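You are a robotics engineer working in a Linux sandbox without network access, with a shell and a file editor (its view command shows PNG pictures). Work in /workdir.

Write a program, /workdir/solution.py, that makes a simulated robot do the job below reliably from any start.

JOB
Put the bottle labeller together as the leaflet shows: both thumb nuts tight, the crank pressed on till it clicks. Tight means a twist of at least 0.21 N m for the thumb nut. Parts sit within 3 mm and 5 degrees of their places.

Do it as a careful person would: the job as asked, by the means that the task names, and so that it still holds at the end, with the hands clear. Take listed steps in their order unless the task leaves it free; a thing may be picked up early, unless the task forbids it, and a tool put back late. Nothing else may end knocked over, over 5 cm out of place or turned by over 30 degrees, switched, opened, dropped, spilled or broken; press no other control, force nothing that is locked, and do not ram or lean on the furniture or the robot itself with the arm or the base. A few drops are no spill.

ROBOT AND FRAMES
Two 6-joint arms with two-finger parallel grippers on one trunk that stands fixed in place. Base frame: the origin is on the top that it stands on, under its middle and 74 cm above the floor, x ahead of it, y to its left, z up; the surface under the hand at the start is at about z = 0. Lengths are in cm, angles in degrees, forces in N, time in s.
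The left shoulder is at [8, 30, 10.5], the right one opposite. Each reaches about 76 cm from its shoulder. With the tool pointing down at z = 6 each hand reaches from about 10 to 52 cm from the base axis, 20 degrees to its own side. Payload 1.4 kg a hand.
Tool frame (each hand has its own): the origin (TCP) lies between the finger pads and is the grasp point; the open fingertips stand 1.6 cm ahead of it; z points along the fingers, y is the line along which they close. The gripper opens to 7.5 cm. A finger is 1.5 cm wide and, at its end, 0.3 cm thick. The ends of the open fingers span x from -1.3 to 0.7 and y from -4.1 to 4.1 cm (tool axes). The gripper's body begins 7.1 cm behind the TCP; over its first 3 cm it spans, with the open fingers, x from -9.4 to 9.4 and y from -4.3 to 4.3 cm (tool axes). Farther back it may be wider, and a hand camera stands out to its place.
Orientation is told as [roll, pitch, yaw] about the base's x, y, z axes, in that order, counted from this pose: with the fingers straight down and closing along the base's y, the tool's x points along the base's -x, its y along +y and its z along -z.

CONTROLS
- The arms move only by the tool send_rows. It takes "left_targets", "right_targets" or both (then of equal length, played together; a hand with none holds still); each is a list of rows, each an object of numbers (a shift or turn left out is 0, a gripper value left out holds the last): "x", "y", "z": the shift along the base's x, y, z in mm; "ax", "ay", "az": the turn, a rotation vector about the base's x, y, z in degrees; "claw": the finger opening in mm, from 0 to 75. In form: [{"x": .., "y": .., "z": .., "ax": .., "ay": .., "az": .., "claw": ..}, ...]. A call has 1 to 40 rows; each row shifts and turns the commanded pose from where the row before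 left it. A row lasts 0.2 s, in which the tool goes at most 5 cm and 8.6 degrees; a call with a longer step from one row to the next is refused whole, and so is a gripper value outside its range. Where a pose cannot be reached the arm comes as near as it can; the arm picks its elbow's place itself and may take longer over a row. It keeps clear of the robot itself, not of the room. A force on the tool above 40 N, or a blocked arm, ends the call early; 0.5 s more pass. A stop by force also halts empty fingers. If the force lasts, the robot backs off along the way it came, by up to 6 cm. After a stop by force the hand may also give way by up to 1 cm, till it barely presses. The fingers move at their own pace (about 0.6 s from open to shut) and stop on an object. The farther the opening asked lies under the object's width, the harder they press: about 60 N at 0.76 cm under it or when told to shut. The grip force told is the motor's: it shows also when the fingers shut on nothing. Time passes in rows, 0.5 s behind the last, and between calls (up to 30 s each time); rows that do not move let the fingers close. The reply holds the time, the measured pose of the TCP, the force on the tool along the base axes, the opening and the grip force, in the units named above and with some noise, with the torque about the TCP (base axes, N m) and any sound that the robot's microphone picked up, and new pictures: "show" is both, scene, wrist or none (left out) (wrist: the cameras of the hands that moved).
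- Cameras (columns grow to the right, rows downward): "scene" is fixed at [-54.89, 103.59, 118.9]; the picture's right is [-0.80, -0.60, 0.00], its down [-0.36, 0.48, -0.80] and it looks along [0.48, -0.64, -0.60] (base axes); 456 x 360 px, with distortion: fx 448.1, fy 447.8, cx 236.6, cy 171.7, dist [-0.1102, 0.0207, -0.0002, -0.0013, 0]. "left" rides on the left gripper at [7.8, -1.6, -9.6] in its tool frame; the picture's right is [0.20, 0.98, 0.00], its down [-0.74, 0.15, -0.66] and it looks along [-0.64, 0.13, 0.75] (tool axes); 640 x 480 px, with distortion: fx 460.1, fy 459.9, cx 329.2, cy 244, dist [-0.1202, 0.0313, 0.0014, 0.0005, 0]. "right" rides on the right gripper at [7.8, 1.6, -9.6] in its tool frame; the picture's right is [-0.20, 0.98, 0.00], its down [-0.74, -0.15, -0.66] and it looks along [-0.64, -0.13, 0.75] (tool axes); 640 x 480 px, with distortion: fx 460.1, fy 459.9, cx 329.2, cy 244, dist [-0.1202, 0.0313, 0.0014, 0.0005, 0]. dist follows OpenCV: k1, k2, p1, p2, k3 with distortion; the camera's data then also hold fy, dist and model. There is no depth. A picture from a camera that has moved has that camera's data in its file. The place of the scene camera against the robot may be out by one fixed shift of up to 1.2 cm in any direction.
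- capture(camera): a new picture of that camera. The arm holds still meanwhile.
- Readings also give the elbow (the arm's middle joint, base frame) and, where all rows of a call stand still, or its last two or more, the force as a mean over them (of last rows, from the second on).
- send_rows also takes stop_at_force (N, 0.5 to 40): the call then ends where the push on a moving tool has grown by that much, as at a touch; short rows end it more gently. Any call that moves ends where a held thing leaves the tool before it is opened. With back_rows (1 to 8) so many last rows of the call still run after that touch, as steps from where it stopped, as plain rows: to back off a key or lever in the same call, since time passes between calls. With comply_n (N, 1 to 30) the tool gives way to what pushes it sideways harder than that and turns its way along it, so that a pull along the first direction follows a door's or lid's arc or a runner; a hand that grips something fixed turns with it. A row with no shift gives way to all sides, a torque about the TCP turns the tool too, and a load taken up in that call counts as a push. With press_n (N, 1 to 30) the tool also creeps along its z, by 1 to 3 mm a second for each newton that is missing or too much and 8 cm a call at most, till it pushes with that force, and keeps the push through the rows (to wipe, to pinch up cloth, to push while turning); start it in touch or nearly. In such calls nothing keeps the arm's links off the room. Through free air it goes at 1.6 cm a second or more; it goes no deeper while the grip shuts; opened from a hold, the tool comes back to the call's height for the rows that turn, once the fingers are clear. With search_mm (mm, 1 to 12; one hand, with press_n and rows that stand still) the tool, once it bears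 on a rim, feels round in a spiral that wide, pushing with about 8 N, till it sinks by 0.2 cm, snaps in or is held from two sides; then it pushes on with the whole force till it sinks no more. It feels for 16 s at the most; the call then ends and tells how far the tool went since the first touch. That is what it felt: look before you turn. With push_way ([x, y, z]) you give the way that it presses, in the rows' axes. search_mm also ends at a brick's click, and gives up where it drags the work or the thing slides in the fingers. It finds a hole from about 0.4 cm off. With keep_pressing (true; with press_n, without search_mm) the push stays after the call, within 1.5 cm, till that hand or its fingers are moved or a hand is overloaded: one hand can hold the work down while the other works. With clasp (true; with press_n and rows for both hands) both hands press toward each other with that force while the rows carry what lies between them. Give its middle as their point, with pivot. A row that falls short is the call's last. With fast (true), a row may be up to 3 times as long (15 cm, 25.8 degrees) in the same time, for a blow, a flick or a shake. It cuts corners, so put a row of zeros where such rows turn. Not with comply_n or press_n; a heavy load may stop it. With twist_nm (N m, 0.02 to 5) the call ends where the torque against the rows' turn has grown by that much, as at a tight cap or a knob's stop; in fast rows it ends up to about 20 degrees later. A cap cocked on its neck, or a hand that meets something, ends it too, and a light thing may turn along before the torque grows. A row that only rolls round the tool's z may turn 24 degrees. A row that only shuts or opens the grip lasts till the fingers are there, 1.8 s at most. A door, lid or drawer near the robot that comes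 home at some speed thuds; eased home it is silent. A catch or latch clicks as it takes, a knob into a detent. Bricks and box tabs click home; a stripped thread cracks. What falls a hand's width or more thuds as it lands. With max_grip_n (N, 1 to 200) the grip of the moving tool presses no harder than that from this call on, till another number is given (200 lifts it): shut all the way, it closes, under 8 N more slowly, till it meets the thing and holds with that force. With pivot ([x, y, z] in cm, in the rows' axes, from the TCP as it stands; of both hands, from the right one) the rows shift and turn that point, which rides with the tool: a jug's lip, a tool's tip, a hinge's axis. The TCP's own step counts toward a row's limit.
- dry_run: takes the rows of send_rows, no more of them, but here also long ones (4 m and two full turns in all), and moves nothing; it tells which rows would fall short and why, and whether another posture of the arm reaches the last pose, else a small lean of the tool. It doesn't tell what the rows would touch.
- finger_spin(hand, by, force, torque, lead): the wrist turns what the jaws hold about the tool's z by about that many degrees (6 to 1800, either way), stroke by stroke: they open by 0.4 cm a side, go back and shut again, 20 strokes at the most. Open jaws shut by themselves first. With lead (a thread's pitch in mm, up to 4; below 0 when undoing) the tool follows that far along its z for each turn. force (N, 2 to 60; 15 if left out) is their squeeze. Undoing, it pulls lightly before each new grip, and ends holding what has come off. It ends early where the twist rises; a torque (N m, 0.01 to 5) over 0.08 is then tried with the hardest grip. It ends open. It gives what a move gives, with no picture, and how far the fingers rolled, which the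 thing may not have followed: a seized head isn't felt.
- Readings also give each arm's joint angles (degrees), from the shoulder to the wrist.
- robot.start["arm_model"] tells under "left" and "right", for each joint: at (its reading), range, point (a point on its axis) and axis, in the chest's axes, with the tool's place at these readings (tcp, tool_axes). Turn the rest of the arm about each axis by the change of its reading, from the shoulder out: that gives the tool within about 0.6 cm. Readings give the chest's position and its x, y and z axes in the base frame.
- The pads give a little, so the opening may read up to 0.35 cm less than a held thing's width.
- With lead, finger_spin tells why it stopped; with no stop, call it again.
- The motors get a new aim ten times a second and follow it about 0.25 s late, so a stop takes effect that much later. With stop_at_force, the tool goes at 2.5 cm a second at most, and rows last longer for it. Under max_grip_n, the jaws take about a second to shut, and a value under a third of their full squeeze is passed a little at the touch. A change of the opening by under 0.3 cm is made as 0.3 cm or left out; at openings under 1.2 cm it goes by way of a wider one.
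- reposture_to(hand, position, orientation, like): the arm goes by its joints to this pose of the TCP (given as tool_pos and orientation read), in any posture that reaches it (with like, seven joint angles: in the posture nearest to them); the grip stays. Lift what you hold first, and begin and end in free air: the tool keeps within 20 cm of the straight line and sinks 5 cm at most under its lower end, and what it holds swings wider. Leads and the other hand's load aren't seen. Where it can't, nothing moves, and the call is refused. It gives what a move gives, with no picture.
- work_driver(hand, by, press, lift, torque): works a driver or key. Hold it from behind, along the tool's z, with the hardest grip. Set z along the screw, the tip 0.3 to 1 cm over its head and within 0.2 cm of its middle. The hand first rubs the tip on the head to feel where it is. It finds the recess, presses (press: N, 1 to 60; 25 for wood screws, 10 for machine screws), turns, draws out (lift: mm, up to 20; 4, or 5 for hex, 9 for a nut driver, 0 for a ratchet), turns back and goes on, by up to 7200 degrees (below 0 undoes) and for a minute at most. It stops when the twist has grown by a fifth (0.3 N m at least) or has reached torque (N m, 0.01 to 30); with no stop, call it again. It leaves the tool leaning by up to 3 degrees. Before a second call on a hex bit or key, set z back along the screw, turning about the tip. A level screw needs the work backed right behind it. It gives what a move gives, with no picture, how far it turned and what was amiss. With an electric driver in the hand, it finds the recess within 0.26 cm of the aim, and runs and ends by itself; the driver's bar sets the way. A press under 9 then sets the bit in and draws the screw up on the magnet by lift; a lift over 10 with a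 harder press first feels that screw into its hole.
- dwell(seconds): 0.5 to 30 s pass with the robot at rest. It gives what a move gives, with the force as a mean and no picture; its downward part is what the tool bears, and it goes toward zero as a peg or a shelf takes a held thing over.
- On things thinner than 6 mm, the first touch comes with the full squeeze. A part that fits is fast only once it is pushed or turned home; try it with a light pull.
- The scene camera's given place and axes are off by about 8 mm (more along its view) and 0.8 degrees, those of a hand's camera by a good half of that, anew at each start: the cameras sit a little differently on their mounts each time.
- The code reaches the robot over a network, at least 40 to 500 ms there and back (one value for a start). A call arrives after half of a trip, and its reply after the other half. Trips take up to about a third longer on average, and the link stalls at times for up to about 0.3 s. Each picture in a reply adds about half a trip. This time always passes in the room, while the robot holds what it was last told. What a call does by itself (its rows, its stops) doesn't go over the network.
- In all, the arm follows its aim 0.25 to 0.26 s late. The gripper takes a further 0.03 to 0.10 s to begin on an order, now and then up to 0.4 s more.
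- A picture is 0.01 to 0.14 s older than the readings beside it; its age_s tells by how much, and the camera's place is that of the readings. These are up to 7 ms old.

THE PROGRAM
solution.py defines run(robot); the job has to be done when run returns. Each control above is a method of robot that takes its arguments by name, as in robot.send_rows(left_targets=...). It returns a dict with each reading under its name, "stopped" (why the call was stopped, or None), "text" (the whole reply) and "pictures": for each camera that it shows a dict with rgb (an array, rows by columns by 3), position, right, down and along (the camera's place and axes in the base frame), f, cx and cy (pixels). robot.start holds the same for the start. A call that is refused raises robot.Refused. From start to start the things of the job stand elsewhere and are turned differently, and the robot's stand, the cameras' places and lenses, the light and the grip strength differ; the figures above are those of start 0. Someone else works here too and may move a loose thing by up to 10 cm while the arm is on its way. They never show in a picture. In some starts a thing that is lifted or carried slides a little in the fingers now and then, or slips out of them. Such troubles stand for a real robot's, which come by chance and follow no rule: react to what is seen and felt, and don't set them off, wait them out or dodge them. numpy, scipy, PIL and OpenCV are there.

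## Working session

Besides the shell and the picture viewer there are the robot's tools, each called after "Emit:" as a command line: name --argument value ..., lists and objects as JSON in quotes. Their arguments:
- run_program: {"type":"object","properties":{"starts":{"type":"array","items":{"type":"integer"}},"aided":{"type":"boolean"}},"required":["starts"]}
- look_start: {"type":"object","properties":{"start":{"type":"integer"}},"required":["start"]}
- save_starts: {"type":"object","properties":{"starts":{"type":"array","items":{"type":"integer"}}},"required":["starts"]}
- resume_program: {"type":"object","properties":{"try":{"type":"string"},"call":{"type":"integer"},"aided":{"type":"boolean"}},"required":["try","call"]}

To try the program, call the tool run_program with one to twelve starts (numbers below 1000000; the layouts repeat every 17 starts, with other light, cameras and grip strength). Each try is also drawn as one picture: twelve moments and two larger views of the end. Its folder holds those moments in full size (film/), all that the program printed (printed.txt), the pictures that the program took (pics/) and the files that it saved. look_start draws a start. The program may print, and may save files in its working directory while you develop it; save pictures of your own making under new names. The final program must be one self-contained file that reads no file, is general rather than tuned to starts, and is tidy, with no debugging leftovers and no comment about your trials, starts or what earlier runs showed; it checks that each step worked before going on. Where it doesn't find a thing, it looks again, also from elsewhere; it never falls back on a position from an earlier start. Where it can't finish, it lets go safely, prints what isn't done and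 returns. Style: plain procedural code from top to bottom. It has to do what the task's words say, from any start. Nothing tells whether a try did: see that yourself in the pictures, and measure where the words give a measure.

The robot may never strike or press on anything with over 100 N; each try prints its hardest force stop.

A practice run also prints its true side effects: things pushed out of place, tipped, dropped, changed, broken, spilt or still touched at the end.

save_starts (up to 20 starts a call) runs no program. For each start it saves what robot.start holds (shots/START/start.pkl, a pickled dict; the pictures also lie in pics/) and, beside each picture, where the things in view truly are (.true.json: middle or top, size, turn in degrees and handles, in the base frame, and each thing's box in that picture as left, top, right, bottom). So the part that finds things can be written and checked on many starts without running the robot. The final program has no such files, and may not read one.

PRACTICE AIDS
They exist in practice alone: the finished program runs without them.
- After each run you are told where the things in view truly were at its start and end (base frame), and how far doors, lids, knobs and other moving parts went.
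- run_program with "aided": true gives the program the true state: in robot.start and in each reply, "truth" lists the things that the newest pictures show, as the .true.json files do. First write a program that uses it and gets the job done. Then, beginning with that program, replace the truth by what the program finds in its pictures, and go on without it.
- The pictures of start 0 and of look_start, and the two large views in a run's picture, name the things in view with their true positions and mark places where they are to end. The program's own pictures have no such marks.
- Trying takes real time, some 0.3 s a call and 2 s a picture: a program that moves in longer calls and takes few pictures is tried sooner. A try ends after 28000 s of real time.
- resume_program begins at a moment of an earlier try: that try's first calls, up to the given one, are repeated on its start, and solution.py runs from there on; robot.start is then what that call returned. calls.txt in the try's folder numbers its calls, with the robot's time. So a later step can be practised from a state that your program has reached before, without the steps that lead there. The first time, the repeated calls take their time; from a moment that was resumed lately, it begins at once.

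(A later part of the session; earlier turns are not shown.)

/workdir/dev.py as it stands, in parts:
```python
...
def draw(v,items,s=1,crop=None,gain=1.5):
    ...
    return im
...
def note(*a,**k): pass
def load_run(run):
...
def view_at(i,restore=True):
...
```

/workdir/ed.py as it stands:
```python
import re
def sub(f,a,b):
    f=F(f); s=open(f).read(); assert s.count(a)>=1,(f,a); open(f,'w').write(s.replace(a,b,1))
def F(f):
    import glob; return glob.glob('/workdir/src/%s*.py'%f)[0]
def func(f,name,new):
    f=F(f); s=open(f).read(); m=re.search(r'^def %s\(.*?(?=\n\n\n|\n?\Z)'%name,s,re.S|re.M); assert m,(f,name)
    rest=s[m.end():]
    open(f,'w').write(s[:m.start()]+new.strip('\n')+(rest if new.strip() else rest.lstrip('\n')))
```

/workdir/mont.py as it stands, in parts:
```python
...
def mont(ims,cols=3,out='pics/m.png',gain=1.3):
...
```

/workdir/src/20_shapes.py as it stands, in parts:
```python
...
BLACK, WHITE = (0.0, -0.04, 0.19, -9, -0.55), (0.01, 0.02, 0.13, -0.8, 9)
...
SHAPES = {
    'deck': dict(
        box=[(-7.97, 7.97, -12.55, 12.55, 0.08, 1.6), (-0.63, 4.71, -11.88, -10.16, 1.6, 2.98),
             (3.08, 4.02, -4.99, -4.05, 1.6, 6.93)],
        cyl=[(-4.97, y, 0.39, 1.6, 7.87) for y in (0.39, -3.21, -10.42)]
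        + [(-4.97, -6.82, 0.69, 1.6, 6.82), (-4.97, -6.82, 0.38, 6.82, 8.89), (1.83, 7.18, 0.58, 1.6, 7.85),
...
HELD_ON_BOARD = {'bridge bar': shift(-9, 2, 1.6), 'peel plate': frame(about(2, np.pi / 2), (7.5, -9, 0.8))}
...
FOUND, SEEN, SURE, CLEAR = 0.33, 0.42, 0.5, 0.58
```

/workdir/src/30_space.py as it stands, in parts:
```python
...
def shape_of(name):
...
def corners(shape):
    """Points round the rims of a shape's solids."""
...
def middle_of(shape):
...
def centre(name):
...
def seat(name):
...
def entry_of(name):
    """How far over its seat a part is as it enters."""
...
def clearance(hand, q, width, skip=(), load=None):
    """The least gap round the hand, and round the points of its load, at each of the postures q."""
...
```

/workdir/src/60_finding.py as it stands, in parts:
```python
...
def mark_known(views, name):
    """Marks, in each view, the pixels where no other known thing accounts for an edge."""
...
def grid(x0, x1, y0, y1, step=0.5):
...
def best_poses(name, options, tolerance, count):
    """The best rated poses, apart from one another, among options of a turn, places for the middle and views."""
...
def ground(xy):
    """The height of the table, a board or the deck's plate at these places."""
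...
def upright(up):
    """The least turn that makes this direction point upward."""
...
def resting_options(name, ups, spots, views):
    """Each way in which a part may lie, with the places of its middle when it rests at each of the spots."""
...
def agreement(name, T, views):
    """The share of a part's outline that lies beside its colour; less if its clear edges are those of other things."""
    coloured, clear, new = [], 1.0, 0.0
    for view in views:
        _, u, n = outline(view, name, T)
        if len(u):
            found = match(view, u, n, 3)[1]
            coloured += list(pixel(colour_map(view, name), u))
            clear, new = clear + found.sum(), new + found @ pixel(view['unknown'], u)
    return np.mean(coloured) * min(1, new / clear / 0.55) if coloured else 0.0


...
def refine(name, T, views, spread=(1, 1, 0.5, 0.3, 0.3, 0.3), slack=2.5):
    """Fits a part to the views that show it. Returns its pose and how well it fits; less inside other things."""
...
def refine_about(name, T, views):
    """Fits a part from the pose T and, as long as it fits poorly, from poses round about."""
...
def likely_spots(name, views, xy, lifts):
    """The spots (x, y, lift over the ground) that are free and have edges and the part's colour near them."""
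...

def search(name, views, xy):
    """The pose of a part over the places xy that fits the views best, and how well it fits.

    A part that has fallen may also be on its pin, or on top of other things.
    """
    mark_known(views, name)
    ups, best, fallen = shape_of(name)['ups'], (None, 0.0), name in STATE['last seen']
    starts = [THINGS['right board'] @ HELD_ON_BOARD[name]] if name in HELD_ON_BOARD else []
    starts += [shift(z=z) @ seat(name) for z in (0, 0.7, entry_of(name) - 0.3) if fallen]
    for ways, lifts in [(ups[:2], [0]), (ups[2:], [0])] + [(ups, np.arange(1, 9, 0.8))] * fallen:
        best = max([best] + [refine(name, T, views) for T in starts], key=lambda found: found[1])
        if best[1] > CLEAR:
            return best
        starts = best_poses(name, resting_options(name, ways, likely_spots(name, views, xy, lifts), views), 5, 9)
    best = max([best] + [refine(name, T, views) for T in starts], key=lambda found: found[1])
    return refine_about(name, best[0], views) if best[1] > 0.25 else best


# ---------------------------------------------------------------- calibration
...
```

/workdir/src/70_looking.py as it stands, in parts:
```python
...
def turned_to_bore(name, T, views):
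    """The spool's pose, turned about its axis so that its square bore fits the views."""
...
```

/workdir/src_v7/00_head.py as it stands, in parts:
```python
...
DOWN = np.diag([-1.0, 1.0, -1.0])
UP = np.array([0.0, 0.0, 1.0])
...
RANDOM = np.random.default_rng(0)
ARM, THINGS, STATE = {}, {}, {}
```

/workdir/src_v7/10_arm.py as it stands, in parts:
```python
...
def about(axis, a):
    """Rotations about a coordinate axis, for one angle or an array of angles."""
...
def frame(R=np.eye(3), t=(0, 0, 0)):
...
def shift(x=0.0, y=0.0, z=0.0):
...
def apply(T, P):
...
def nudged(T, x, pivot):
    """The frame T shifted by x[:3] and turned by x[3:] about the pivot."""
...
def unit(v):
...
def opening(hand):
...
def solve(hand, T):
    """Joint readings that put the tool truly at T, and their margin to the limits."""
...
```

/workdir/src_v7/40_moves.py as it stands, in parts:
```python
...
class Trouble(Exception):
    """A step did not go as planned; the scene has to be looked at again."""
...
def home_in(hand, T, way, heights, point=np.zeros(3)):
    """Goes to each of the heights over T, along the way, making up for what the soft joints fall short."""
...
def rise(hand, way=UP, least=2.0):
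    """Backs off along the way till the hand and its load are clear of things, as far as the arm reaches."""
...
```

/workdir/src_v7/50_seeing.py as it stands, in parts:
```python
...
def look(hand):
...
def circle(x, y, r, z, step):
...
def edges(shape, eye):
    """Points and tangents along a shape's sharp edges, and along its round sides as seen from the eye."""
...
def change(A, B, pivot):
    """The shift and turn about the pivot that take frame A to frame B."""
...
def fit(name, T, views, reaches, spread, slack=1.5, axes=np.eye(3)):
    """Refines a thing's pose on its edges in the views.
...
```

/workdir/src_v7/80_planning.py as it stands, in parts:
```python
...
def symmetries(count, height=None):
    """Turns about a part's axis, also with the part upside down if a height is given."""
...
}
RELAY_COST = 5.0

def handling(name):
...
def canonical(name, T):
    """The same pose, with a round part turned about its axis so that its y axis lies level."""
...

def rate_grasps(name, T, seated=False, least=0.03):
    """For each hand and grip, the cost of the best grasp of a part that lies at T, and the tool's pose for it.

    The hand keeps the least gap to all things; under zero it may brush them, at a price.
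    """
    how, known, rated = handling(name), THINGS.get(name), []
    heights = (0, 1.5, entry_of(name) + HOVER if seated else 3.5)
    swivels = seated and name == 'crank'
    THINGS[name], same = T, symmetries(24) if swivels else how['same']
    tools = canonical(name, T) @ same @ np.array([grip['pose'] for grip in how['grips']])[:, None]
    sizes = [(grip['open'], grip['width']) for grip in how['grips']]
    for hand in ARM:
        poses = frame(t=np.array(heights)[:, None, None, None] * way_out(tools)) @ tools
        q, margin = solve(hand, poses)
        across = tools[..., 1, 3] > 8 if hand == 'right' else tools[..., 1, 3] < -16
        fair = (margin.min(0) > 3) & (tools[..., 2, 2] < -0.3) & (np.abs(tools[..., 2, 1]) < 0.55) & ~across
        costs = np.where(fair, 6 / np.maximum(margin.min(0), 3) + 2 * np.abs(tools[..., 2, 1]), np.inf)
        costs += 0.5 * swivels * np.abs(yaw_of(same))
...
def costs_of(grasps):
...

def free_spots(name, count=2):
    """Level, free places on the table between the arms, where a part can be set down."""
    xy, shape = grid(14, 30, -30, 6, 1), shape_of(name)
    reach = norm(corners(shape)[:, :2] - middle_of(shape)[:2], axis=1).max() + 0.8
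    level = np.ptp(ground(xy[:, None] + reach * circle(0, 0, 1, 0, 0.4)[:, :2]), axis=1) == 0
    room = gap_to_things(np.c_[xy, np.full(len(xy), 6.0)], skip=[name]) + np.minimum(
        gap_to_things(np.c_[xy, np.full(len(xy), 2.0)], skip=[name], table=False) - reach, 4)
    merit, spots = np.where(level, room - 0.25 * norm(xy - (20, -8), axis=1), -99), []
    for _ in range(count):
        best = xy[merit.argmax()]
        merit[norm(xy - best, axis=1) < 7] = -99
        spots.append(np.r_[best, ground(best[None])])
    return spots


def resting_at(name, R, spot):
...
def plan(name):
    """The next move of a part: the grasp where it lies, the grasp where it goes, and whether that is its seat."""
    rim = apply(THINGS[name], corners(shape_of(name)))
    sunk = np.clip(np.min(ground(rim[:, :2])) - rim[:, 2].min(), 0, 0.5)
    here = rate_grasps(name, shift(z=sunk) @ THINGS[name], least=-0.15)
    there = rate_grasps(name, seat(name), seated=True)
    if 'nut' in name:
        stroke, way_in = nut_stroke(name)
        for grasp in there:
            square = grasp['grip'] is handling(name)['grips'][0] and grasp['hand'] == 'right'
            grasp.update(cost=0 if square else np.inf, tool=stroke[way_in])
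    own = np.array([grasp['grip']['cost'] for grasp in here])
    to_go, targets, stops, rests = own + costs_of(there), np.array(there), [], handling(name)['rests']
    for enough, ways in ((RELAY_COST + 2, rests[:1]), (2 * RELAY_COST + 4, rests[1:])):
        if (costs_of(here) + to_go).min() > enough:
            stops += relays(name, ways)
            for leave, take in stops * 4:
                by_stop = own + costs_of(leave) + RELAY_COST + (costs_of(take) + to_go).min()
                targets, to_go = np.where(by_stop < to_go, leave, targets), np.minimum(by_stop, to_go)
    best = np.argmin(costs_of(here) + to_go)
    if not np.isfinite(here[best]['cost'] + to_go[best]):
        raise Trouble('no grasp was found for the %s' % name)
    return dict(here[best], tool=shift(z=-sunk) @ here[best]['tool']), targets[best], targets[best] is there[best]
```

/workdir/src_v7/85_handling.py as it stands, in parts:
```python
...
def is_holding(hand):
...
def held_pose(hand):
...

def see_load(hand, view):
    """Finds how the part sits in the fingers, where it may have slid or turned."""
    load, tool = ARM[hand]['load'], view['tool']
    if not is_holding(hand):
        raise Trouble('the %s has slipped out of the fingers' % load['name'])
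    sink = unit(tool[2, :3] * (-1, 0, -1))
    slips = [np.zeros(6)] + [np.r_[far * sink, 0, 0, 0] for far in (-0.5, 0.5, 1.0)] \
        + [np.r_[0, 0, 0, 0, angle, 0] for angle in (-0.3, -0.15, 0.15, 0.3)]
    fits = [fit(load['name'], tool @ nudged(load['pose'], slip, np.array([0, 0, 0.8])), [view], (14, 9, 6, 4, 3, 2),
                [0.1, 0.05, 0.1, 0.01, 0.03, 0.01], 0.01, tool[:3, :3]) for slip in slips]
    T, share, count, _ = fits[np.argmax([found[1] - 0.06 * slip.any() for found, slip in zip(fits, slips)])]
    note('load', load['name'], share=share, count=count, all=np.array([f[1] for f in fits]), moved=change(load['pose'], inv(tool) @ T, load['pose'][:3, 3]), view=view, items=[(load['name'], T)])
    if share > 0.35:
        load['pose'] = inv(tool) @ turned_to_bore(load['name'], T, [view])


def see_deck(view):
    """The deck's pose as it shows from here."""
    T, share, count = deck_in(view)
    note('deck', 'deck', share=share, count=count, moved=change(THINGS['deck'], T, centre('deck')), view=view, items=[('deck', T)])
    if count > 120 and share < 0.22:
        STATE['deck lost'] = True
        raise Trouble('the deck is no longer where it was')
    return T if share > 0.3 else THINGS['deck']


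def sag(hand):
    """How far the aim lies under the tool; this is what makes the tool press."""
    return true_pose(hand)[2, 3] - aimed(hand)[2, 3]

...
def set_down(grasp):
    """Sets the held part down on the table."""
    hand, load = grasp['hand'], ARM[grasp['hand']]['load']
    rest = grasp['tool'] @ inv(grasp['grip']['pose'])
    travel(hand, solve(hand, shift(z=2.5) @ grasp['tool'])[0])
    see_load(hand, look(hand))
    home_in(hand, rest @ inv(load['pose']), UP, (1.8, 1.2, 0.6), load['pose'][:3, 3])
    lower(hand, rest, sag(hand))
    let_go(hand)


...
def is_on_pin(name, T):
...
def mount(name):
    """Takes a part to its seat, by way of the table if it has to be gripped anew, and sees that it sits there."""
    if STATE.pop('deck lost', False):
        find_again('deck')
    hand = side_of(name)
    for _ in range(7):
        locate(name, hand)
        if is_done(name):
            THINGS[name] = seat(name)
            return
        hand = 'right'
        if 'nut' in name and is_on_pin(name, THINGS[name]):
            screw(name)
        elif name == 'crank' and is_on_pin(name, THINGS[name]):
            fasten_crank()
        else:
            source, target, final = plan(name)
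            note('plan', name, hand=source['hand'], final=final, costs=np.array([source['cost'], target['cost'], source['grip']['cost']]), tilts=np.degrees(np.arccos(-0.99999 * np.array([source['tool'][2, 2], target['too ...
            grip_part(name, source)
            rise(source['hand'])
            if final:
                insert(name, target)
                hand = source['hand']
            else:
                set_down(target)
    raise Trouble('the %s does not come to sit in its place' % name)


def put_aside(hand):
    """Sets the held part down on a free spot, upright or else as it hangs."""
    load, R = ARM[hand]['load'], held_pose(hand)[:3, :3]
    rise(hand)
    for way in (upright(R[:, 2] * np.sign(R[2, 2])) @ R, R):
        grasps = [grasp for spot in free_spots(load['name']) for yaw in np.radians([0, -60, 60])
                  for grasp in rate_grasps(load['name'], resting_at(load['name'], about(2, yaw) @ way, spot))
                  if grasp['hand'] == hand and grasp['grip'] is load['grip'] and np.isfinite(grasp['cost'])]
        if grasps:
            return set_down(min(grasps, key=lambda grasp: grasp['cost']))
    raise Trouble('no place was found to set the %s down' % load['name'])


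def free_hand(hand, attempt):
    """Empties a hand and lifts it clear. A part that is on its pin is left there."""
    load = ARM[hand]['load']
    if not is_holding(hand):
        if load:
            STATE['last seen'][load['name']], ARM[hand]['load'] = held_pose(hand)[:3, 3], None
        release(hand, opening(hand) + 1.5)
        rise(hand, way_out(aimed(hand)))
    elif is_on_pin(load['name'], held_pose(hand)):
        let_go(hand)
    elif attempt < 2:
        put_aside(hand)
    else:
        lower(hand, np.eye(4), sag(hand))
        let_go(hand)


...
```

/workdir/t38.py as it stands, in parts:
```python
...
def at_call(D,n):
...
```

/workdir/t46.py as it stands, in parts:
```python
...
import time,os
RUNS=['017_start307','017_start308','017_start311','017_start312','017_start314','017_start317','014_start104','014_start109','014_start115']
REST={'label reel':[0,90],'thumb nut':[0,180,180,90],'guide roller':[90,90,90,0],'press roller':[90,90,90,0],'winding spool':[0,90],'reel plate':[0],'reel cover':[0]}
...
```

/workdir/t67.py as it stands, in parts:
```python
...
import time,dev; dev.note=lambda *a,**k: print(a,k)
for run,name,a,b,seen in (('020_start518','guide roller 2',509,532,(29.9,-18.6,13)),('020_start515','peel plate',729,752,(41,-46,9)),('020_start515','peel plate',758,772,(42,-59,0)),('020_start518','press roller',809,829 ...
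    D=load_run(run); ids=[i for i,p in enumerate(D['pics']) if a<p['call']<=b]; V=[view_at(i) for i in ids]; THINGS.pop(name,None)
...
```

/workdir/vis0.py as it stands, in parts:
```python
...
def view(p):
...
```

View /workdir/pics/m.png

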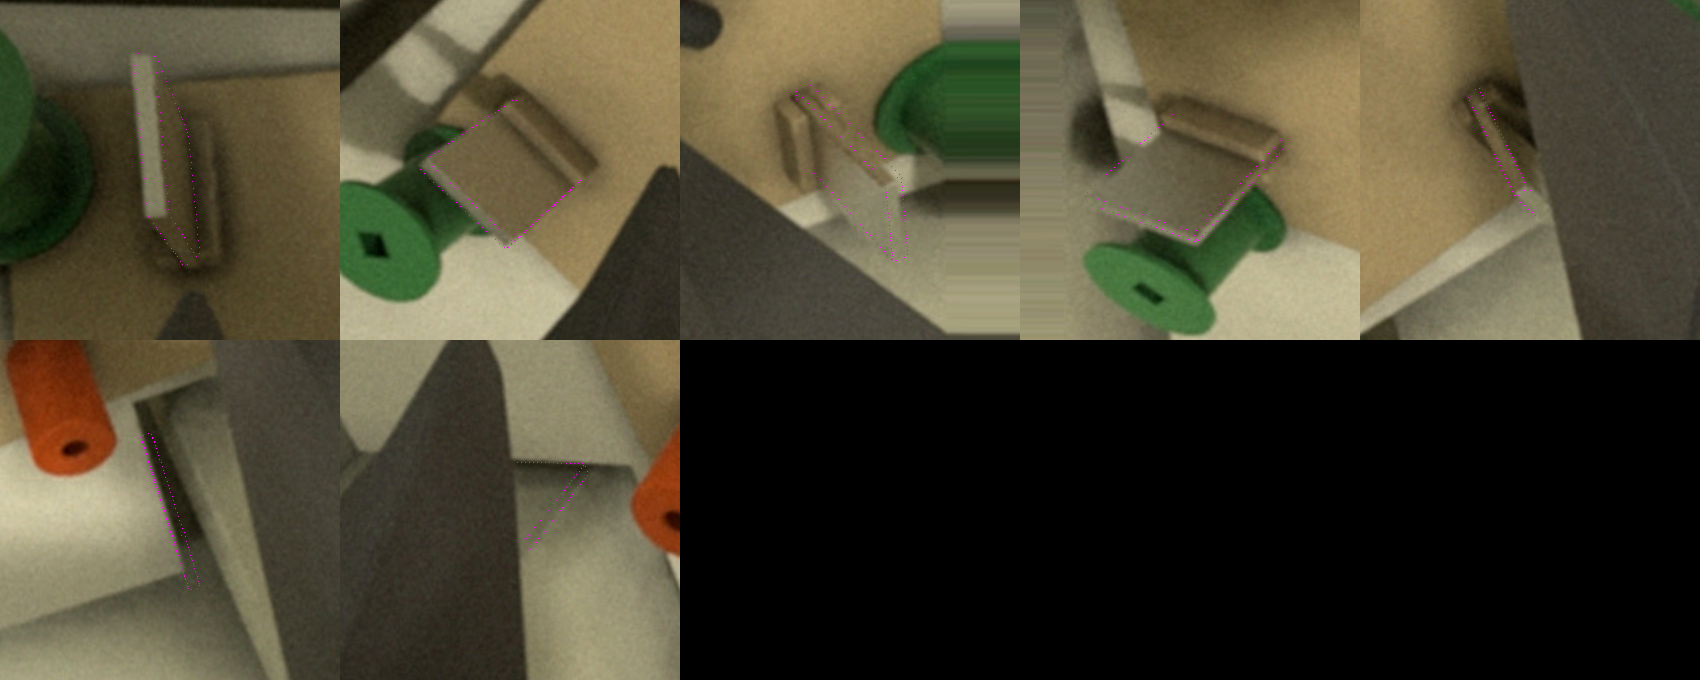

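```bash
cd /workdir; cat > e1.py <<'E'
from ed import *
sub('60',"min(1, new / clear / 0.55)","min(1, new / clear / 0.45)")
func('60','search','''def search(name, views, xy):
    """The pose of a part over the places xy that fits the views best, and how well it fits.

    A part that has fallen may also be on its pin, or on top of other things.
    """
    mark_known(views, name)
    ups, fallen = shape_of(name)['ups'], name in STATE['last seen']
    best = refine(name, THINGS['right board'] @ HELD_ON_BOARD[name], views) if name in HELD_ON_BOARD else (None, 0.0)
    if best[1] > SEEN and not fallen:
        return best
    starts = [shift(z=z) @ seat(name) for z in (0, 0.7, entry_of(name) - 0.3) if fallen]
    for ways, lifts in [(ups[:2], [0]), (ups[2:], [0])] + [(ups, np.arange(1, 9, 0.8))] * fallen:
        starts += best_poses(name, resting_options(name, ways, likely_spots(name, views, xy, lifts), views), 5, 9)
        best, starts = max([best] + [refine(name, T, views) for T in starts], key=lambda found: found[1]), []
        if best[1] > CLEAR:
            break
    return refine_about(name, best[0], views) if best[1] > 0.25 else best
''')

# planning: any grips, and pinches
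sub('80','''def rate_grasps(name, T, seated=False, least=0.03):
    """For each hand and grip, the cost of the best grasp of a part that lies at T, and the tool's pose for it.

    The hand keeps the least gap to all things; under zero it may brush them, at a price.
    """
    how, known, rated = handling(name), THINGS.get(name), []''','''def rate_grasps(name, T, seated=False, least=0.03, **instead):
    """For each hand and grip, the cost of the best grasp of a part that lies at T, and the tool's pose for it.

    The hand keeps the least gap to all things; under zero it may brush them, at a price.
    """
    how, known, rated = dict(handling(name), **instead), THINGS.get(name), []''')
sub('80','''def free_spots(''','''def pinched(Q, margin):
    """Of points in the tool's frame, those that the pads, grown by the margin, would meet first from either side."""
    back = np.interp(-Q[:, 2], [-1.6, 1.3, 3.1], [-0.3, -3.0, -4.7])
    Q = Q[(Q[:, 2] < 1.6 + margin) & (Q[:, 0] < 0.68 + margin) & (Q[:, 0] > back - margin)]
    return [Q[side * Q[:, 1] > (side * Q[:, 1]).max() - 0.05] for side in (-1, 1)] if len(Q) else None


def pinches(name, T):
    """Grips that just hold a part as it lies at T, by any two opposite spots, to fetch it out from where it is."""
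    shape, T, found = shape_of(name), canonical(name, T), []
    skin = np.vstack([edges(shape, UP)[:, :3]] + [circle(x, y, r, z, 0.25)[:, :3] for x, y, r, z0, z1
                                                 in shape.get('cyl', []) for z in np.arange(z0, z1, 0.3)])
    longest = T[:2, np.argmax(np.ptp(skin, axis=0) * norm(T[:2, :3], axis=0))]
    for _ in range(6000):
        yaw, tilt = np.arctan2(*longest[::-1]) + RANDOM.integers(12) * np.pi / 6, RANDOM.uniform(-1, 1)
        point = apply(T, RANDOM.uniform(skin.min(0), skin.max(0)))
        pose = inv(T) @ frame(about(2, yaw) @ about(1, tilt) @ DOWN, point) @ shift(-0.1, 0, -1.4)
        Q = apply(inv(pose), skin)
        sides, wider = pinched(Q, -0.12), pinched(Q, 0.3)
        if sides:
            low, high = sides[0][:, 1].min(), sides[1][:, 1].max()
            askew = norm((sides[0][:, None] - sides[1])[..., ::2], axis=2).min() / (high - low + 0.01)
            if 0.4 < high - low < 6.2 and askew < 0.3 and np.ptp(np.vstack(wider)[:, 1]) < high - low + 0.15:
                lever = norm((apply(T @ pose, np.vstack(sides).mean(0)) - apply(T, middle_of(shape)))[:2])
                width = round(5 * (high - low)) / 5
                found.append(dict(pose=pose @ shift(y=(low + high) / 2), width=width, open=width + 1.2,
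                                  cost=abs(tilt) + 3 * askew + 0.7 * lever + max(np.vstack(sides)[:, 2].mean(), 0)))
    return found


def free_spots(''')
sub('80','''    """The next move of a part: the grasp where it lies, the grasp where it goes, and whether that is its seat."""
    rim = apply(THINGS[name], corners(shape_of(name)))
    sunk = np.clip(np.min(ground(rim[:, :2])) - rim[:, 2].min(), 0, 0.5)
    here = rate_grasps(name, shift(z=sunk) @ THINGS[name], least=-0.15)
''','''    """The next move of a part: the grasp where it lies, the grasp where it goes, and whether that is its seat.

    A part that lies awkwardly is only pinched, and there is no telling yet where it goes.
    """
    rim = apply(THINGS[name], corners(shape_of(name)))
    lift = shift(z=np.clip(np.min(ground(rim[:, :2])) - rim[:, 2].min(), 0, 0.5))
    here = rate_grasps(name, lift @ THINGS[name], least=-0.15)
''')
sub('80','''    if not np.isfinite(here[best]['cost'] + to_go[best]):
        raise Trouble('no grasp was found for the %s' % name)
    return dict(here[best], tool=shift(z=-sunk) @ here[best]['tool']), targets[best], targets[best] is there[best]''',
'''    source, target = dict(here[best], cost=here[best]['cost'] + np.inf * np.isinf(to_go[best])), targets[best]
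    if source['cost'] > PINCH_COST:
        choice = pinches(name, THINGS[name])
        for grasp in rate_grasps(name, lift @ THINGS[name], least=-0.15, grips=choice, same=symmetries(1)):
            if grasp['cost'] + grasp['grip']['cost'] + PINCH_COST < source['cost']:
                source, target = dict(grasp, cost=grasp['cost'] + grasp['grip']['cost'] + PINCH_COST), None
    if np.isinf(source['cost']):
        raise Trouble('no grasp was found for the %s' % name)
    return dict(source, tool=inv(lift) @ source['tool']), target, target is there[best]''')
sub('80',"dict(here[best], cost=here[best]['cost'] + np.inf * np.isinf(to_go[best]))","dict(here[best], cost=here[best]['cost'] if to_go[best] < np.inf else np.inf)")
sub('80',"RELAY_COST = 5.0","RELAY_COST, PINCH_COST = 5.0, 6.0")
sub('80',"np.array([grip['pose'] for grip in how['grips']])[:, None]","np.reshape([grip['pose'] for grip in how['grips']], (-1, 1, 4, 4))")
E
python e1.py; cat > t69.py <<'E'
from t38 import *
import time
def state(run,n):
    D=load_run(run); at_call(D,n); i=max(i for i,p in enumerate(D['pics']) if p['call']<=n and p.get('items')); name,T=D['pics'][i]['items'][0]; THINGS[name]=T
    for h in ARM: ARM[h]['load']=None
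    return name
if __name__=='__main__':
  for run,n in (('020_start512',675),('020_start516',803),('020_start523',663),('020_start521',807),('020_start510',1097),('020_start523',889)):
    name=state(run,n); t=time.time(); P=pinches(name,THINGS[name]); t1=time.time()-t
    try:
        s,tg,fin=plan(name); print(run,name,len(P),'%.1fs %.1fs'%(t1,time.time()-t),s['hand'],'cost %.1f grip %.1f w %.1f'%(s['cost'],s['grip']['cost'],s['grip']['width']),'pinch' if tg is None else fin,'z',s['tool'][:3,2],'tip',apply(s['tool'],np.array([.1,0,1.5]))-centre(name))
    except Trouble as e: print(run,name,len(P),e)
E
python t69.py
```

```text
020_start512 bridge bar 751 1.1s 7.5s right cost 10.9 grip 3.0 w 2.8 pinch z [ 0.17  0.03 -0.99] tip [-1.61 -0.3   0.04]
020_start516 bridge bar 551 1.1s 7.7s right cost 8.2 grip 1.8 w 2.6 pinch z [ 0.01  0.1  -1.  ] tip [ 0.01  0.06 -0.3 ]
020_start523 bridge bar 587 1.2s 7.5s right cost 9.8 grip 3.4 w 2.8 pinch z [ 0.05 -0.07 -1.  ] tip [-1.41  2.13 -0.16]
020_start521 peel plate 1524 0.9s 11.0s right cost 8.0 grip 1.7 w 5.6 pinch z [-0.    0.01 -1.  ] tip [0.01 0.32 0.08]
020_start510 crank 1133 1.3s 15.5s right cost 8.5 grip 1.9 w 2.0 pinch z [-0.25 -0.63 -0.73] tip [-1.32  0.01  0.2 ]
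020_start523 peel plate 2019 1.0s 8.7s left cost 1.8 grip 5.5 w 5.6 False z [ 0.    0.03 -1.  ] tip [ 1.53  0.23 -0.01]
```

```bash
cd /workdir; cat > t70.py <<'E'
from dev import *
ims=[]
for run,i in (('019_start422',169),('019_start424',177),('019_start415',135),('017_start314',64),('017_start316',110),('020_start515',216),('020_start521',95),('019_start423',94)):
    D=load_run(run); v=view_at(i); it=[x for x in v['items'] if x[0]!='deck']; im=draw(v,it,1.5,400,1.6); cv2.putText(im,run[-3:]+' %d'%i,(5,20),0,.7,(255,255,0),2); ims.append(im)
mont(ims,4,gain=1)
E
python t70.py; grep -B6 -A3 "pic169" runs/019_start422/log.txt | cut -c1-150 | grep -v " deck "; grep -B6 -A3 "pic177" runs/019_start424/log.txt | cut -c1-150 | grep -v " deck "
```

```text
1008   2278 locate crank score=0.44 moved=[-0.1 0.3 2.9 -0.7 0.6 3.7] pic165
1008   2278 check crank beside=0.08 over=0.38 lean=0.04
1008   2278 crank crank angle=2.91 options=[3.46 2.46 3.37 2.37 2.12 1.12 3.25 2.25 0.73 -0.27 -5.33 -6.33 -5.64 -6.64 -5.28 -6.28 -5.97 -6.97 -5.25 -
1013   2287 approach crank score=0.39 moved=[-0.6 3.5 -1.1 -0.2 0.1 0.5] pic168
1020   2296 closed crank width=2.28 off=[-0.00 0.00 -0.07] force=60.30
1021   2298 turn  ran=True went=[0.2 -0.1 -0.0 -0.0 -0.1 -2.2] moment=[-0.01 0.00 0.03] force=[1.40 -0.60 0.80] width=2.28
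1022   2298 load crank share=0.46 count=124 all=[0.34 0.35 0.35 0.36 0.32 0.37 0.44 0.46] moved=[2.4 0.5 -0.0 -0.1 16.2 -0.0] pic169
1023   2299 turn  ran=True went=[-0.0 0.2 -0.0 -0.0 -0.2 -0.9] moment=[-0.02 -0.02 0.01] force=[2.40 -0.40 0.50] width=2.28
1024   2299 load crank share=0.46 count=123 all=[0.46 0.36 0.36 0.35 0.39 0.43 0.35 0.35] moved=[-0.1 0.2 -0.0 -0.0 -0.1 0.0] pic170
1103   2450 closed crank width=2.29 off=[-0.11 0.00 -0.23] force=54.00
1104   2451 turn  ran=True went=[0.3 -0.2 0.0 -0.1 -0.0 -4.6] moment=[-0.04 -0.02 0.05] force=[1.40 -1.50 1.70] width=2.29
1105   2451 load crank share=0.36 count=138 all=[0.36 0.27 0.33 0.33 0.34 0.37 0.32 0.37] moved=[-0.1 0.6 0.5 -0.2 0.2 0.2] pic175
1106   2451 load crank share=0.41 count=137 all=[0.41 0.33 0.34 0.35 0.34 0.36 0.35 0.45] moved=[0.1 0.4 -0.2 -0.0 0.1 -0.1] pic176
1107   2451 load crank share=0.42 count=120 all=[0.36 0.29 0.36 0.34 0.36 0.34 0.38 0.42] moved=[2.8 0.2 -0.4 -0.1 17.1 0.1] pic177
1108   2454 press  miss=[-0.2 0.2 0.4 0.0 0.1 0.1] sag=0.31 force=[1.90 0.60 4.20]
1109   2455 press  miss=[-0.1 0.3 1.2 0.0 0.1 0.1] sag=0.58 force=[2.00 -0.20 5.40]
1110   2457 press  miss=[-0.1 0.4 1.6 -0.1 0.3 0.2] sag=0.89 force=[2.00 0.40 6.90]
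```

View /workdir/pics/m.png

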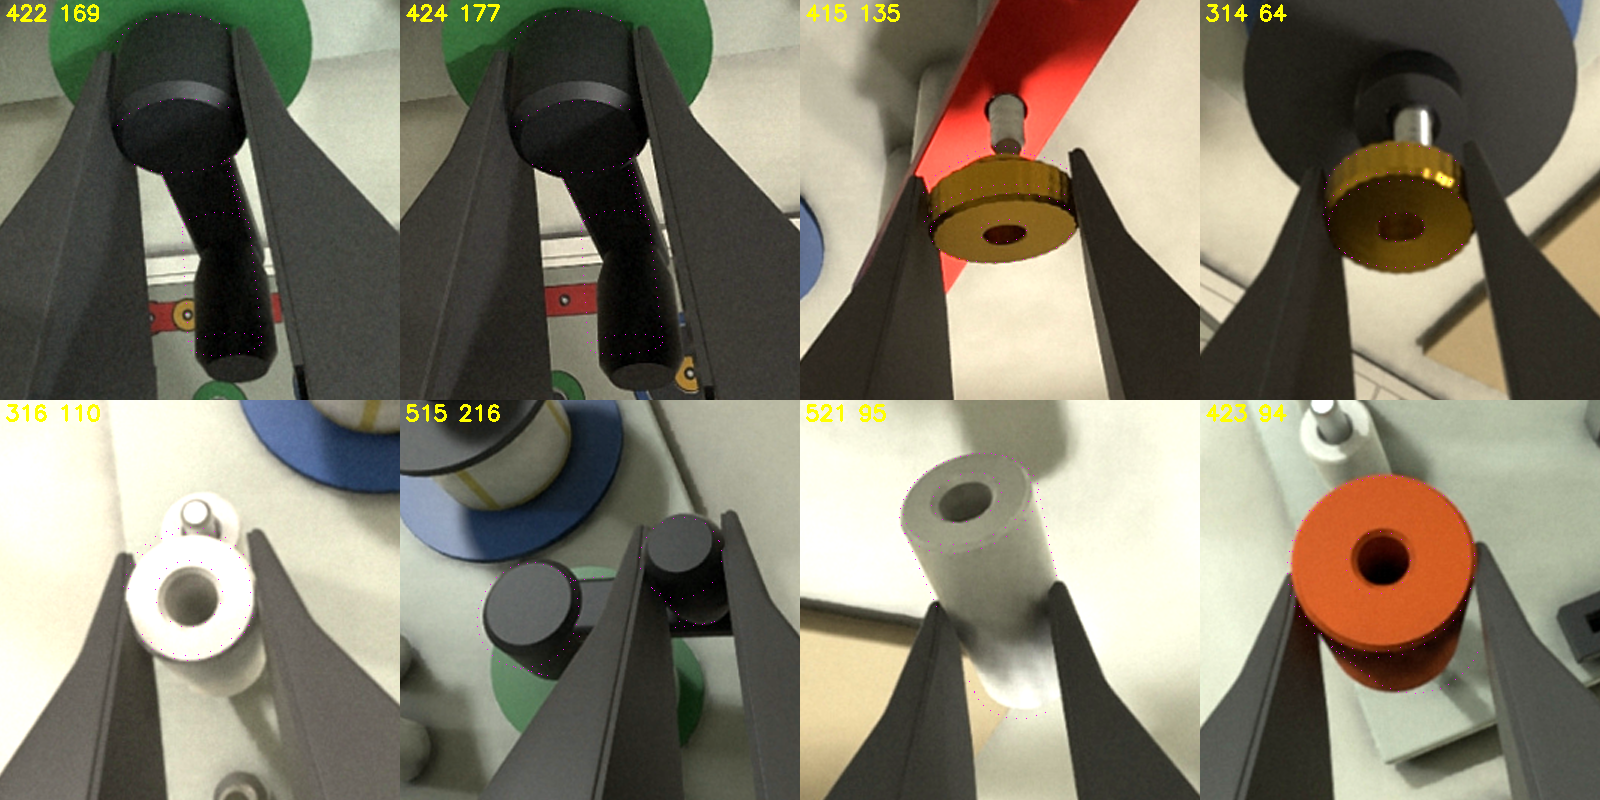

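```bash
cd /workdir; cat > t71.py <<'E'
from dev import *
import copy
S=[]
for run in sorted(glob.glob('runs/019_*')):
    D=load_run(run[5:]); ids=[i for i,p in enumerate(D['pics']) if any(x[0]=='crank' for x in p.get('items',[]))]
    for i in ids[::2][:5]:
        v=view_at(i); v.pop('rgb'); T=[x[1] for x in v['items'] if x[0]=='crank'][0]; THINGS.pop('crank',None)
        S.append((v,T,dict(THINGS),{h:dict(a) for h,a in ARM.items()}))
    del D
print(len(S))
def shape(p):
    hr,hz,hc,hd,kr,kz,kc,kd,kx,aw,a0,a1,bc=p
    return dict(cyl=[(0,0,hr,bc,hz-hd),(0,0,hr-hc,0,hz),(kx,0,kr,a1,kz-kd),(kx,0,kr-kc,a1,kz)],box=[(0,kx+.76,-aw,aw,a0,a1)],ring=[(0,0,.48,0)],colour=BLACK)
def rate(sh):
    SHAPES['crank']=sh; r=[]
    for v,T,th,arm in S:
        THINGS.clear(); THINGS.update(th); ARM.update(arm)
        _,s,c,_=fit('crank',T,[v],(5,3,2),[.1,.1,.1,.03,.03,.03],.01); r.append(s)
    return np.mean(r)
old=SHAPES['crank']; print('old',rate(old))
p=np.array([1.2,1.9,.18,.18,.76,4.45,.18,.18,4,.64,1.2,1.8,.15]); best=rate(shape(p)); print(best)
for step in (.08,.04,.03):
    for j in range(len(p)):
        for sg in (1,-1):
            while True:
                q=p.copy(); q[j]+=sg*step
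                if q.min()<0: break
                r=rate(shape(q))
                if r>best+.001: best,p=r,q
                else: break
    print(step,round(best,3),p,flush=True)
E
timeout 550 python t71.py
```

```text
50
old 0.5895824290634158
0.5261794562382742
0.08 0.572 [1.2  2.06 0.18 0.18 0.76 4.45 0.18 0.18 4.   0.64 1.2  1.8  0.07]
0.04 0.591 [1.2  2.06 0.18 0.22 0.76 4.45 0.14 0.22 4.   0.64 1.24 1.8  0.03]
0.03 0.593 [1.2  2.06 0.18 0.22 0.76 4.45 0.14 0.22 4.   0.64 1.21 1.8  0.03]
```

```bash
cd /workdir; cat > e1.py <<'E'
from ed import *
func('85','see_load','''def see_load(hand, view):
    """Finds how the part sits in the fingers, where it may have slid or turned; far only if nothing else fits."""
    load, tool = ARM[hand]['load'], view['tool']
    if not is_holding(hand):
        raise Trouble('the %s has slipped out of the fingers' % load['name'])
    sink, swing = np.r_[unit(tool[2, :3] * (-1, 0, -1)), 0, 0, 0], np.eye(6)[4]
    near = [far * sink for far in (-0.5, 0.5, 1.0)] + [angle * swing for angle in (-0.3, -0.15, 0.15, 0.3)]
    wide = [angle * swing + far * sink for angle in np.linspace(-1.8, 1.8, 25) for far in (0, 0.5)]
    best, merit = None, 0.35
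    for slips, doubt in (([np.zeros(6)], 0), (near, 0.06), (wide, 0.15)):
        for slip in slips if not doubt or merit < 0.9 - 2.7 * doubt and not is_on_pin(load['name'], held_pose(hand)) else ():
            start = tool @ nudged(load['pose'], slip, np.array([0, 0, 0.8]))
            T, share, count, _ = fit(load['name'], start, [view], (14, 9, 6, 4, 3, 2),
                                     [0.1, 0.05, 0.1, 0.01, 0.03, 0.01], 0.01, tool[:3, :3])
            if share - doubt > merit and count > 30:
                best, merit = T, share - doubt
    note('load', load['name'], share=merit, moved=None if best is None else change(load['pose'], inv(tool) @ best, load['pose'][:3, 3]), view=view, items=[(load['name'], tool @ load['pose'] if best is None else best)])
    if best is not None:
        load['pose'] = inv(tool) @ turned_to_bore(load['name'], best, [view])


def check_room(hand, T):
    """Makes sure that the hand can take the part to T, as the part now sits in the fingers."""
    load = ARM[hand]['load']
    q, margin = solve(hand, np.array([shift(z=2), shift()]) @ T @ inv(load['pose']))
    note('room', load['name'], margin=margin.min(), gap=clearance(hand, q, opening(hand)).min())
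    if margin.min() < -1.5 or clearance(hand, q, opening(hand)).min() < -0.6:
        raise Trouble('the %s has moved too far in the fingers' % load['name'])
''')
sub('85','''        for slip in slips if not doubt or merit < 0.9 - 2.7 * doubt and not is_on_pin(load['name'], held_pose(hand)) else ():
''','''        if doubt and (merit > enough or is_on_pin(load['name'], held_pose(hand))):
            break
        for slip in slips:
''')
sub('85',"for slips, doubt in (([np.zeros(6)], 0), (near, 0.06), (wide, 0.15)):","for slips, doubt, enough in (([np.zeros(6)], 0, 1), (near, 0.06, 0.8), (wide, 0.15, 0.48)):")
sub('85','''    see_load(hand, look(hand))
    home_in(hand, rest''','''    see_load(hand, look(hand))
    check_room(hand, rest)
    home_in(hand, rest''')
sub('85','''        see_load(hand, view)
        goal = see_deck(view) @ on_deck
''','''        see_load(hand, view)
        check_room(hand, goal)
        goal = see_deck(view) @ on_deck
''')
func('85','put_aside','''def put_aside(hand):
    """Sets the held part down on a free spot, upright or else as it hangs."""
    load, R = ARM[hand]['load'], held_pose(hand)[:3, :3]
    name, grip = load['name'], dict(load['grip'], pose=inv(load['pose']))
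    for way, lift in ((upright(R[:, 2] * np.sign(R[2, 2])) @ R, 0), (R, 0), (R, 0.5)):
        poses = [resting_at(name, spin @ way, spot + lift * UP)
                 for spot in free_spots(name) for spin in about(2, np.arange(8) * np.pi / 4)]
        grasps = [grasp for T in poses for grasp in rate_grasps(name, T, grips=[grip]) if grasp['hand'] == hand]
        if costs_of(grasps).min() < np.inf:
            return set_down(grasps[costs_of(grasps).argmin()])
    raise Trouble('no place was found to set the %s down' % name)
''')
sub('85','''    elif attempt < 2:
        put_aside(hand)''','''    elif attempt < 2:
        rise(hand)
        put_aside(hand)''')
sub('85','''            else:
                set_down(target)
''','''            elif target:
                set_down(target)
            else:
                put_aside(source['hand'])
''')
sub('85',"costs=np.array([source['cost'], target['cost'], source['grip']['cost']]), tilts=np.degrees(np.arccos(-0.99999 * np.array([source['tool'][2, 2], target['tool'][2, 2]])))","pinch=not target, costs=np.array([source['cost'], (target or source)['cost'], source['grip']['cost']]), tilts=np.degrees(np.arccos(-0.99999 * np.array([source['tool'][2, 2], (target or source)['tool'][2, 2]])))")
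sub('80',"grid(14, 30, -30, 6, 1)","grid(16, 30, -30, 6, 1)")
E
python e1.py; cat > t72.py <<'E'
from t38 import *
import dev,time
# replay see_load + check_room on all logged load views
out=[]
def nt(tag,name,**k):
    if tag in('load','room'): out.append(k)
dev.note=nt
import re
for run in sys.argv[1:]:
    D=load_run(run); L=[l for l in open('runs/%s/log.txt'%run) if ' load ' in l]
    for l in L:
        i=int(l.split('pic')[-1]); at_call(D,D['pics'][i]['call']); r=STATE['reply']; v=view_at(i); STATE['reply']=r; h=v['hand']; name=v['load']['name']
        ARM[h]['load']=dict(v['load'],grip=dict(width=opening(h))); v['load']=ARM[h]['load']; STATE.update(tight=set())
        if name=='winding spool': continue
        out.clear(); see_load(h,v); k=out[0]; old=np.array(re.search(r'moved=\[(.*?)\]',l)[1].split(),float)
        new=np.zeros(6) if k['moved'] is None else k['moved']*[10,10,10,57.3,57.3,57.3]
        if np.abs(new-old).max()>2.5: print(run,i,name,'merit %.2f'%k['share'],'old',old,'new',new.round(1),flush=True)
E
(python t72.py 020_start516 019_start422 019_start424 019_start415 020_start510 > /tmp/a0 & python t72.py 020_start515 020_start521 019_start423 017_start315 019_start420 > /tmp/a1; wait; cat /tmp/a0 /tmp/a1)
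```

```text
020_start516 138 press roller merit 0.35 old [-4.2  0.  -5.3 -0.  -8.1 -0. ] new [0. 0. 0. 0. 0. 0.]
020_start516 139 press roller merit 0.35 old [ -6.5   0.1 -11.1  -0.1 -16.   -0.1] new [0. 0. 0. 0. 0. 0.]
020_start516 141 press roller merit 0.35 old [ -2.1  -0.2 -12.1  -0.  -16.6  -0. ] new [0. 0. 0. 0. 0. 0.]
019_start422 169 crank merit 0.36 old [ 2.4  0.5 -0.  -0.1 16.2 -0. ] new [ 0.2  0.5  0.2 -0.   0.7  0. ]
019_start424 177 crank merit 0.35 old [ 2.8  0.2 -0.4 -0.1 17.1  0.1] new [-0.1  0.4 -0.   0.  -0.  -0.1]
020_start515 221 crank merit 0.55 old [ 0.7 -0.3 -0.2  0.   6.1  0.4] new [-0.1 -0.1 -0.4 -0.   0.4  0. ]
019_start423 175 crank merit 0.45 old [ 0.3  0.4  0.8  0.1  6.5 -0.1] new [-0.1  0.6  0.   0.1  0.5 -0.4]
017_start315 47 label reel merit 0.35 old [-2.9 -0.8  2.6  0.1 -5.7 -0.1] new [-1.1 -0.4  0.6  0.1 -2.4 -0.1]
```

```bash
cd /workdir; cat > e1.py <<'E'
from ed import *
func('85','see_load','''def slips(load, view):
    """Poses that a held part may have slipped to, ever farther; how much less likely they are, and the fit they need."""
    tool, pad, swing = view['tool'], np.array([0, 0, 0.8]), np.eye(6)[4]
    yield [tool @ load['pose']], 0, 0.8
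    sink = np.r_[unit(tool[2, :3] * (-1, 0, -1)), 0, 0, 0]
    moves = [far * sink for far in (-0.5, 0.5, 1.0)] + [angle * swing for angle in (-0.3, -0.15, 0.15, 0.3)]
    yield [tool @ nudged(load['pose'], move, pad) for move in moves], 0.06, 0.48
    swung = [tool @ nudged(load['pose'], angle * swing, pad) for angle in np.linspace(-1.8, 1.8, 37)]
    slid, middle = grid(-2, 2, -2, 2, 0.2) @ tool[:3, [0, 2]].T, middle_of(shape_of(load['name']))
    yield best_poses(load['name'], [(T[:3, :3], apply(T, middle) + slid, [view]) for T in swung], 7, 5), 0.15, 0


def see_load(hand, view):
    """Finds how the part sits in the fingers."""
    load, tool = ARM[hand]['load'], view['tool']
    if not is_holding(hand):
        raise Trouble('the %s has slipped out of the fingers' % load['name'])
    best, merit = None, 0.35
    for starts, doubt, enough in slips(load, view):
        for start in starts:
            T, share, count, _ = fit(load['name'], start, [view], (14, 9, 6, 4, 3, 2),
                                     [0.1, 0.05, 0.1, 0.01, 0.03, 0.01], 0.01, tool[:3, :3])
            if share - doubt > merit and count > 30:
                best, merit = T, share - doubt
        if merit > enough or is_on_pin(load['name'], held_pose(hand)):
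            break
    note('load', load['name'], share=merit, moved=None if best is None else change(load['pose'], inv(tool) @ best, load['pose'][:3, 3]), view=view, items=[(load['name'], tool @ load['pose'] if best is None else best)])
    if best is not None:
        load['pose'] = inv(tool) @ turned_to_bore(load['name'], best, [view])
''')
E
python e1.py; (python t72.py 020_start516 019_start422 019_start424 019_start415 020_start510 > /tmp/a0 & python t72.py 020_start515 020_start521 019_start423 017_start315 019_start420 > /tmp/a1; wait; cat /tmp/a0 /tmp/a1)
```

```text
020_start516 138 press roller merit 0.35 old [-4.2  0.  -5.3 -0.  -8.1 -0. ] new [0. 0. 0. 0. 0. 0.]
020_start516 139 press roller merit 0.55 old [ -6.5   0.1 -11.1  -0.1 -16.   -0.1] new [48.5  1.  27.1 -1.3 68.  -0.4]
020_start516 140 press roller merit 0.49 old [-0.5  0.1 -0.1  0.   0.4  0.1] new [53.9  0.4 38.3 -0.7 83.  -0.3]
020_start516 141 press roller merit 0.35 old [ -2.1  -0.2 -12.1  -0.  -16.6  -0. ] new [0. 0. 0. 0. 0. 0.]
019_start422 169 crank merit 0.36 old [ 2.4  0.5 -0.  -0.1 16.2 -0. ] new [ 0.2  0.5  0.2 -0.   0.7  0. ]
019_start424 177 crank merit 0.35 old [ 2.8  0.2 -0.4 -0.1 17.1  0.1] new [-0.1  0.4 -0.   0.  -0.  -0.1]
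019_start415 135 thumb nut 2 merit 0.52 old [ 2.3  0.3 -1.9  0.  17.9 -0. ] new [-2.2 -0.2  2.9  0.1 19.3 -0. ]
020_start515 215 crank merit 0.41 old [0.6 0.  0.6 0.  0.3 0. ] new [ 0.3  0.6  3.4 -0.1 -0.1 -0. ]
020_start515 221 crank merit 0.55 old [ 0.7 -0.3 -0.2  0.   6.1  0.4] new [-0.1 -0.1 -0.4 -0.   0.4  0. ]
019_start423 175 crank merit 0.45 old [ 0.3  0.4  0.8  0.1  6.5 -0.1] new [-0.1  0.6  0.   0.1  0.5 -0.4]
017_start315 47 label reel merit 0.35 old [-2.9 -0.8  2.6  0.1 -5.7 -0.1] new [-1.1 -0.4  0.6  0.1 -2.4 -0.1]
```

```bash
cd /workdir; cat > t73.py <<'E'
from t38 import *
D=load_run('020_start516'); ims=[]
for i in (138,141):
    at_call(D,D['pics'][i]['call']); r=STATE['reply']; v=view_at(i); STATE['reply']=r; load=v['load']; tool=v['tool']
    for T0 in list(slips(load,v))[2][0]:
        T,s,c,_=fit(load['name'],T0,[v],(14,9,6,4,3,2),[0.1,0.05,0.1,0.01,0.03,0.01],0.01,tool[:3,:3])
        print(i,apply(inv(tool)@T0,middle_of(shape_of(load['name']))),(inv(tool)@T0)[:3,2],'->',apply(inv(tool)@T,middle_of(shape_of(load['name']))),(inv(tool)@T)[:3,2],round(s,2),c)
        ims.append(draw(v,[(load['name'],T)],1,330,1.2))
mont(ims,5,gain=1)
E
python t73.py
```

```text
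138 [0.51 0.   4.29] [-0.29 -0.   -0.96] -> [0.4  0.03 4.19] [-0.27 -0.   -0.96] 0.32 153
138 [ 0.85 -0.    3.85] [-0.38 -0.   -0.92] -> [0.77 0.05 3.83] [-0.34 -0.01 -0.94] 0.41 148
138 [0.56 0.   4.12] [-0.19 -0.   -0.98] -> [ 0.43 -0.01  4.04] [-0.22 -0.   -0.98] 0.41 149
138 [2.26 0.   3.05] [-0.64 -0.   -0.77] -> [2.23 0.03 3.05] [-0.63  0.   -0.78] 0.36 129
138 [2.2 0.  2.2] [-0.47 -0.   -0.88] -> [2.21 0.02 2.2 ] [-0.48 -0.   -0.88] 0.31 147
141 [0.65 0.01 4.02] [-0.21 -0.   -0.98] -> [ 0.52 -0.03  3.86] [-0.23 -0.   -0.97] 0.45 147
141 [0.81 0.01 3.81] [-0.31 -0.   -0.95] -> [ 0.77 -0.    3.61] [-0.3  -0.   -0.95] 0.5 149
141 [0.77 0.01 3.98] [-0.4  -0.   -0.92] -> [0.68 0.04 4.  ] [-0.36 -0.   -0.93] 0.43 148
141 [-1.42  0.01  3.57] [ 0.77 -0.   -0.63] -> [-1.46  0.    3.51] [ 0.76 -0.   -0.65] 0.33 121
141 [2.32 0.01 1.93] [-0.49 -0.   -0.87] -> [2.35 0.03 1.98] [-0.49 -0.   -0.87] 0.39 145
```

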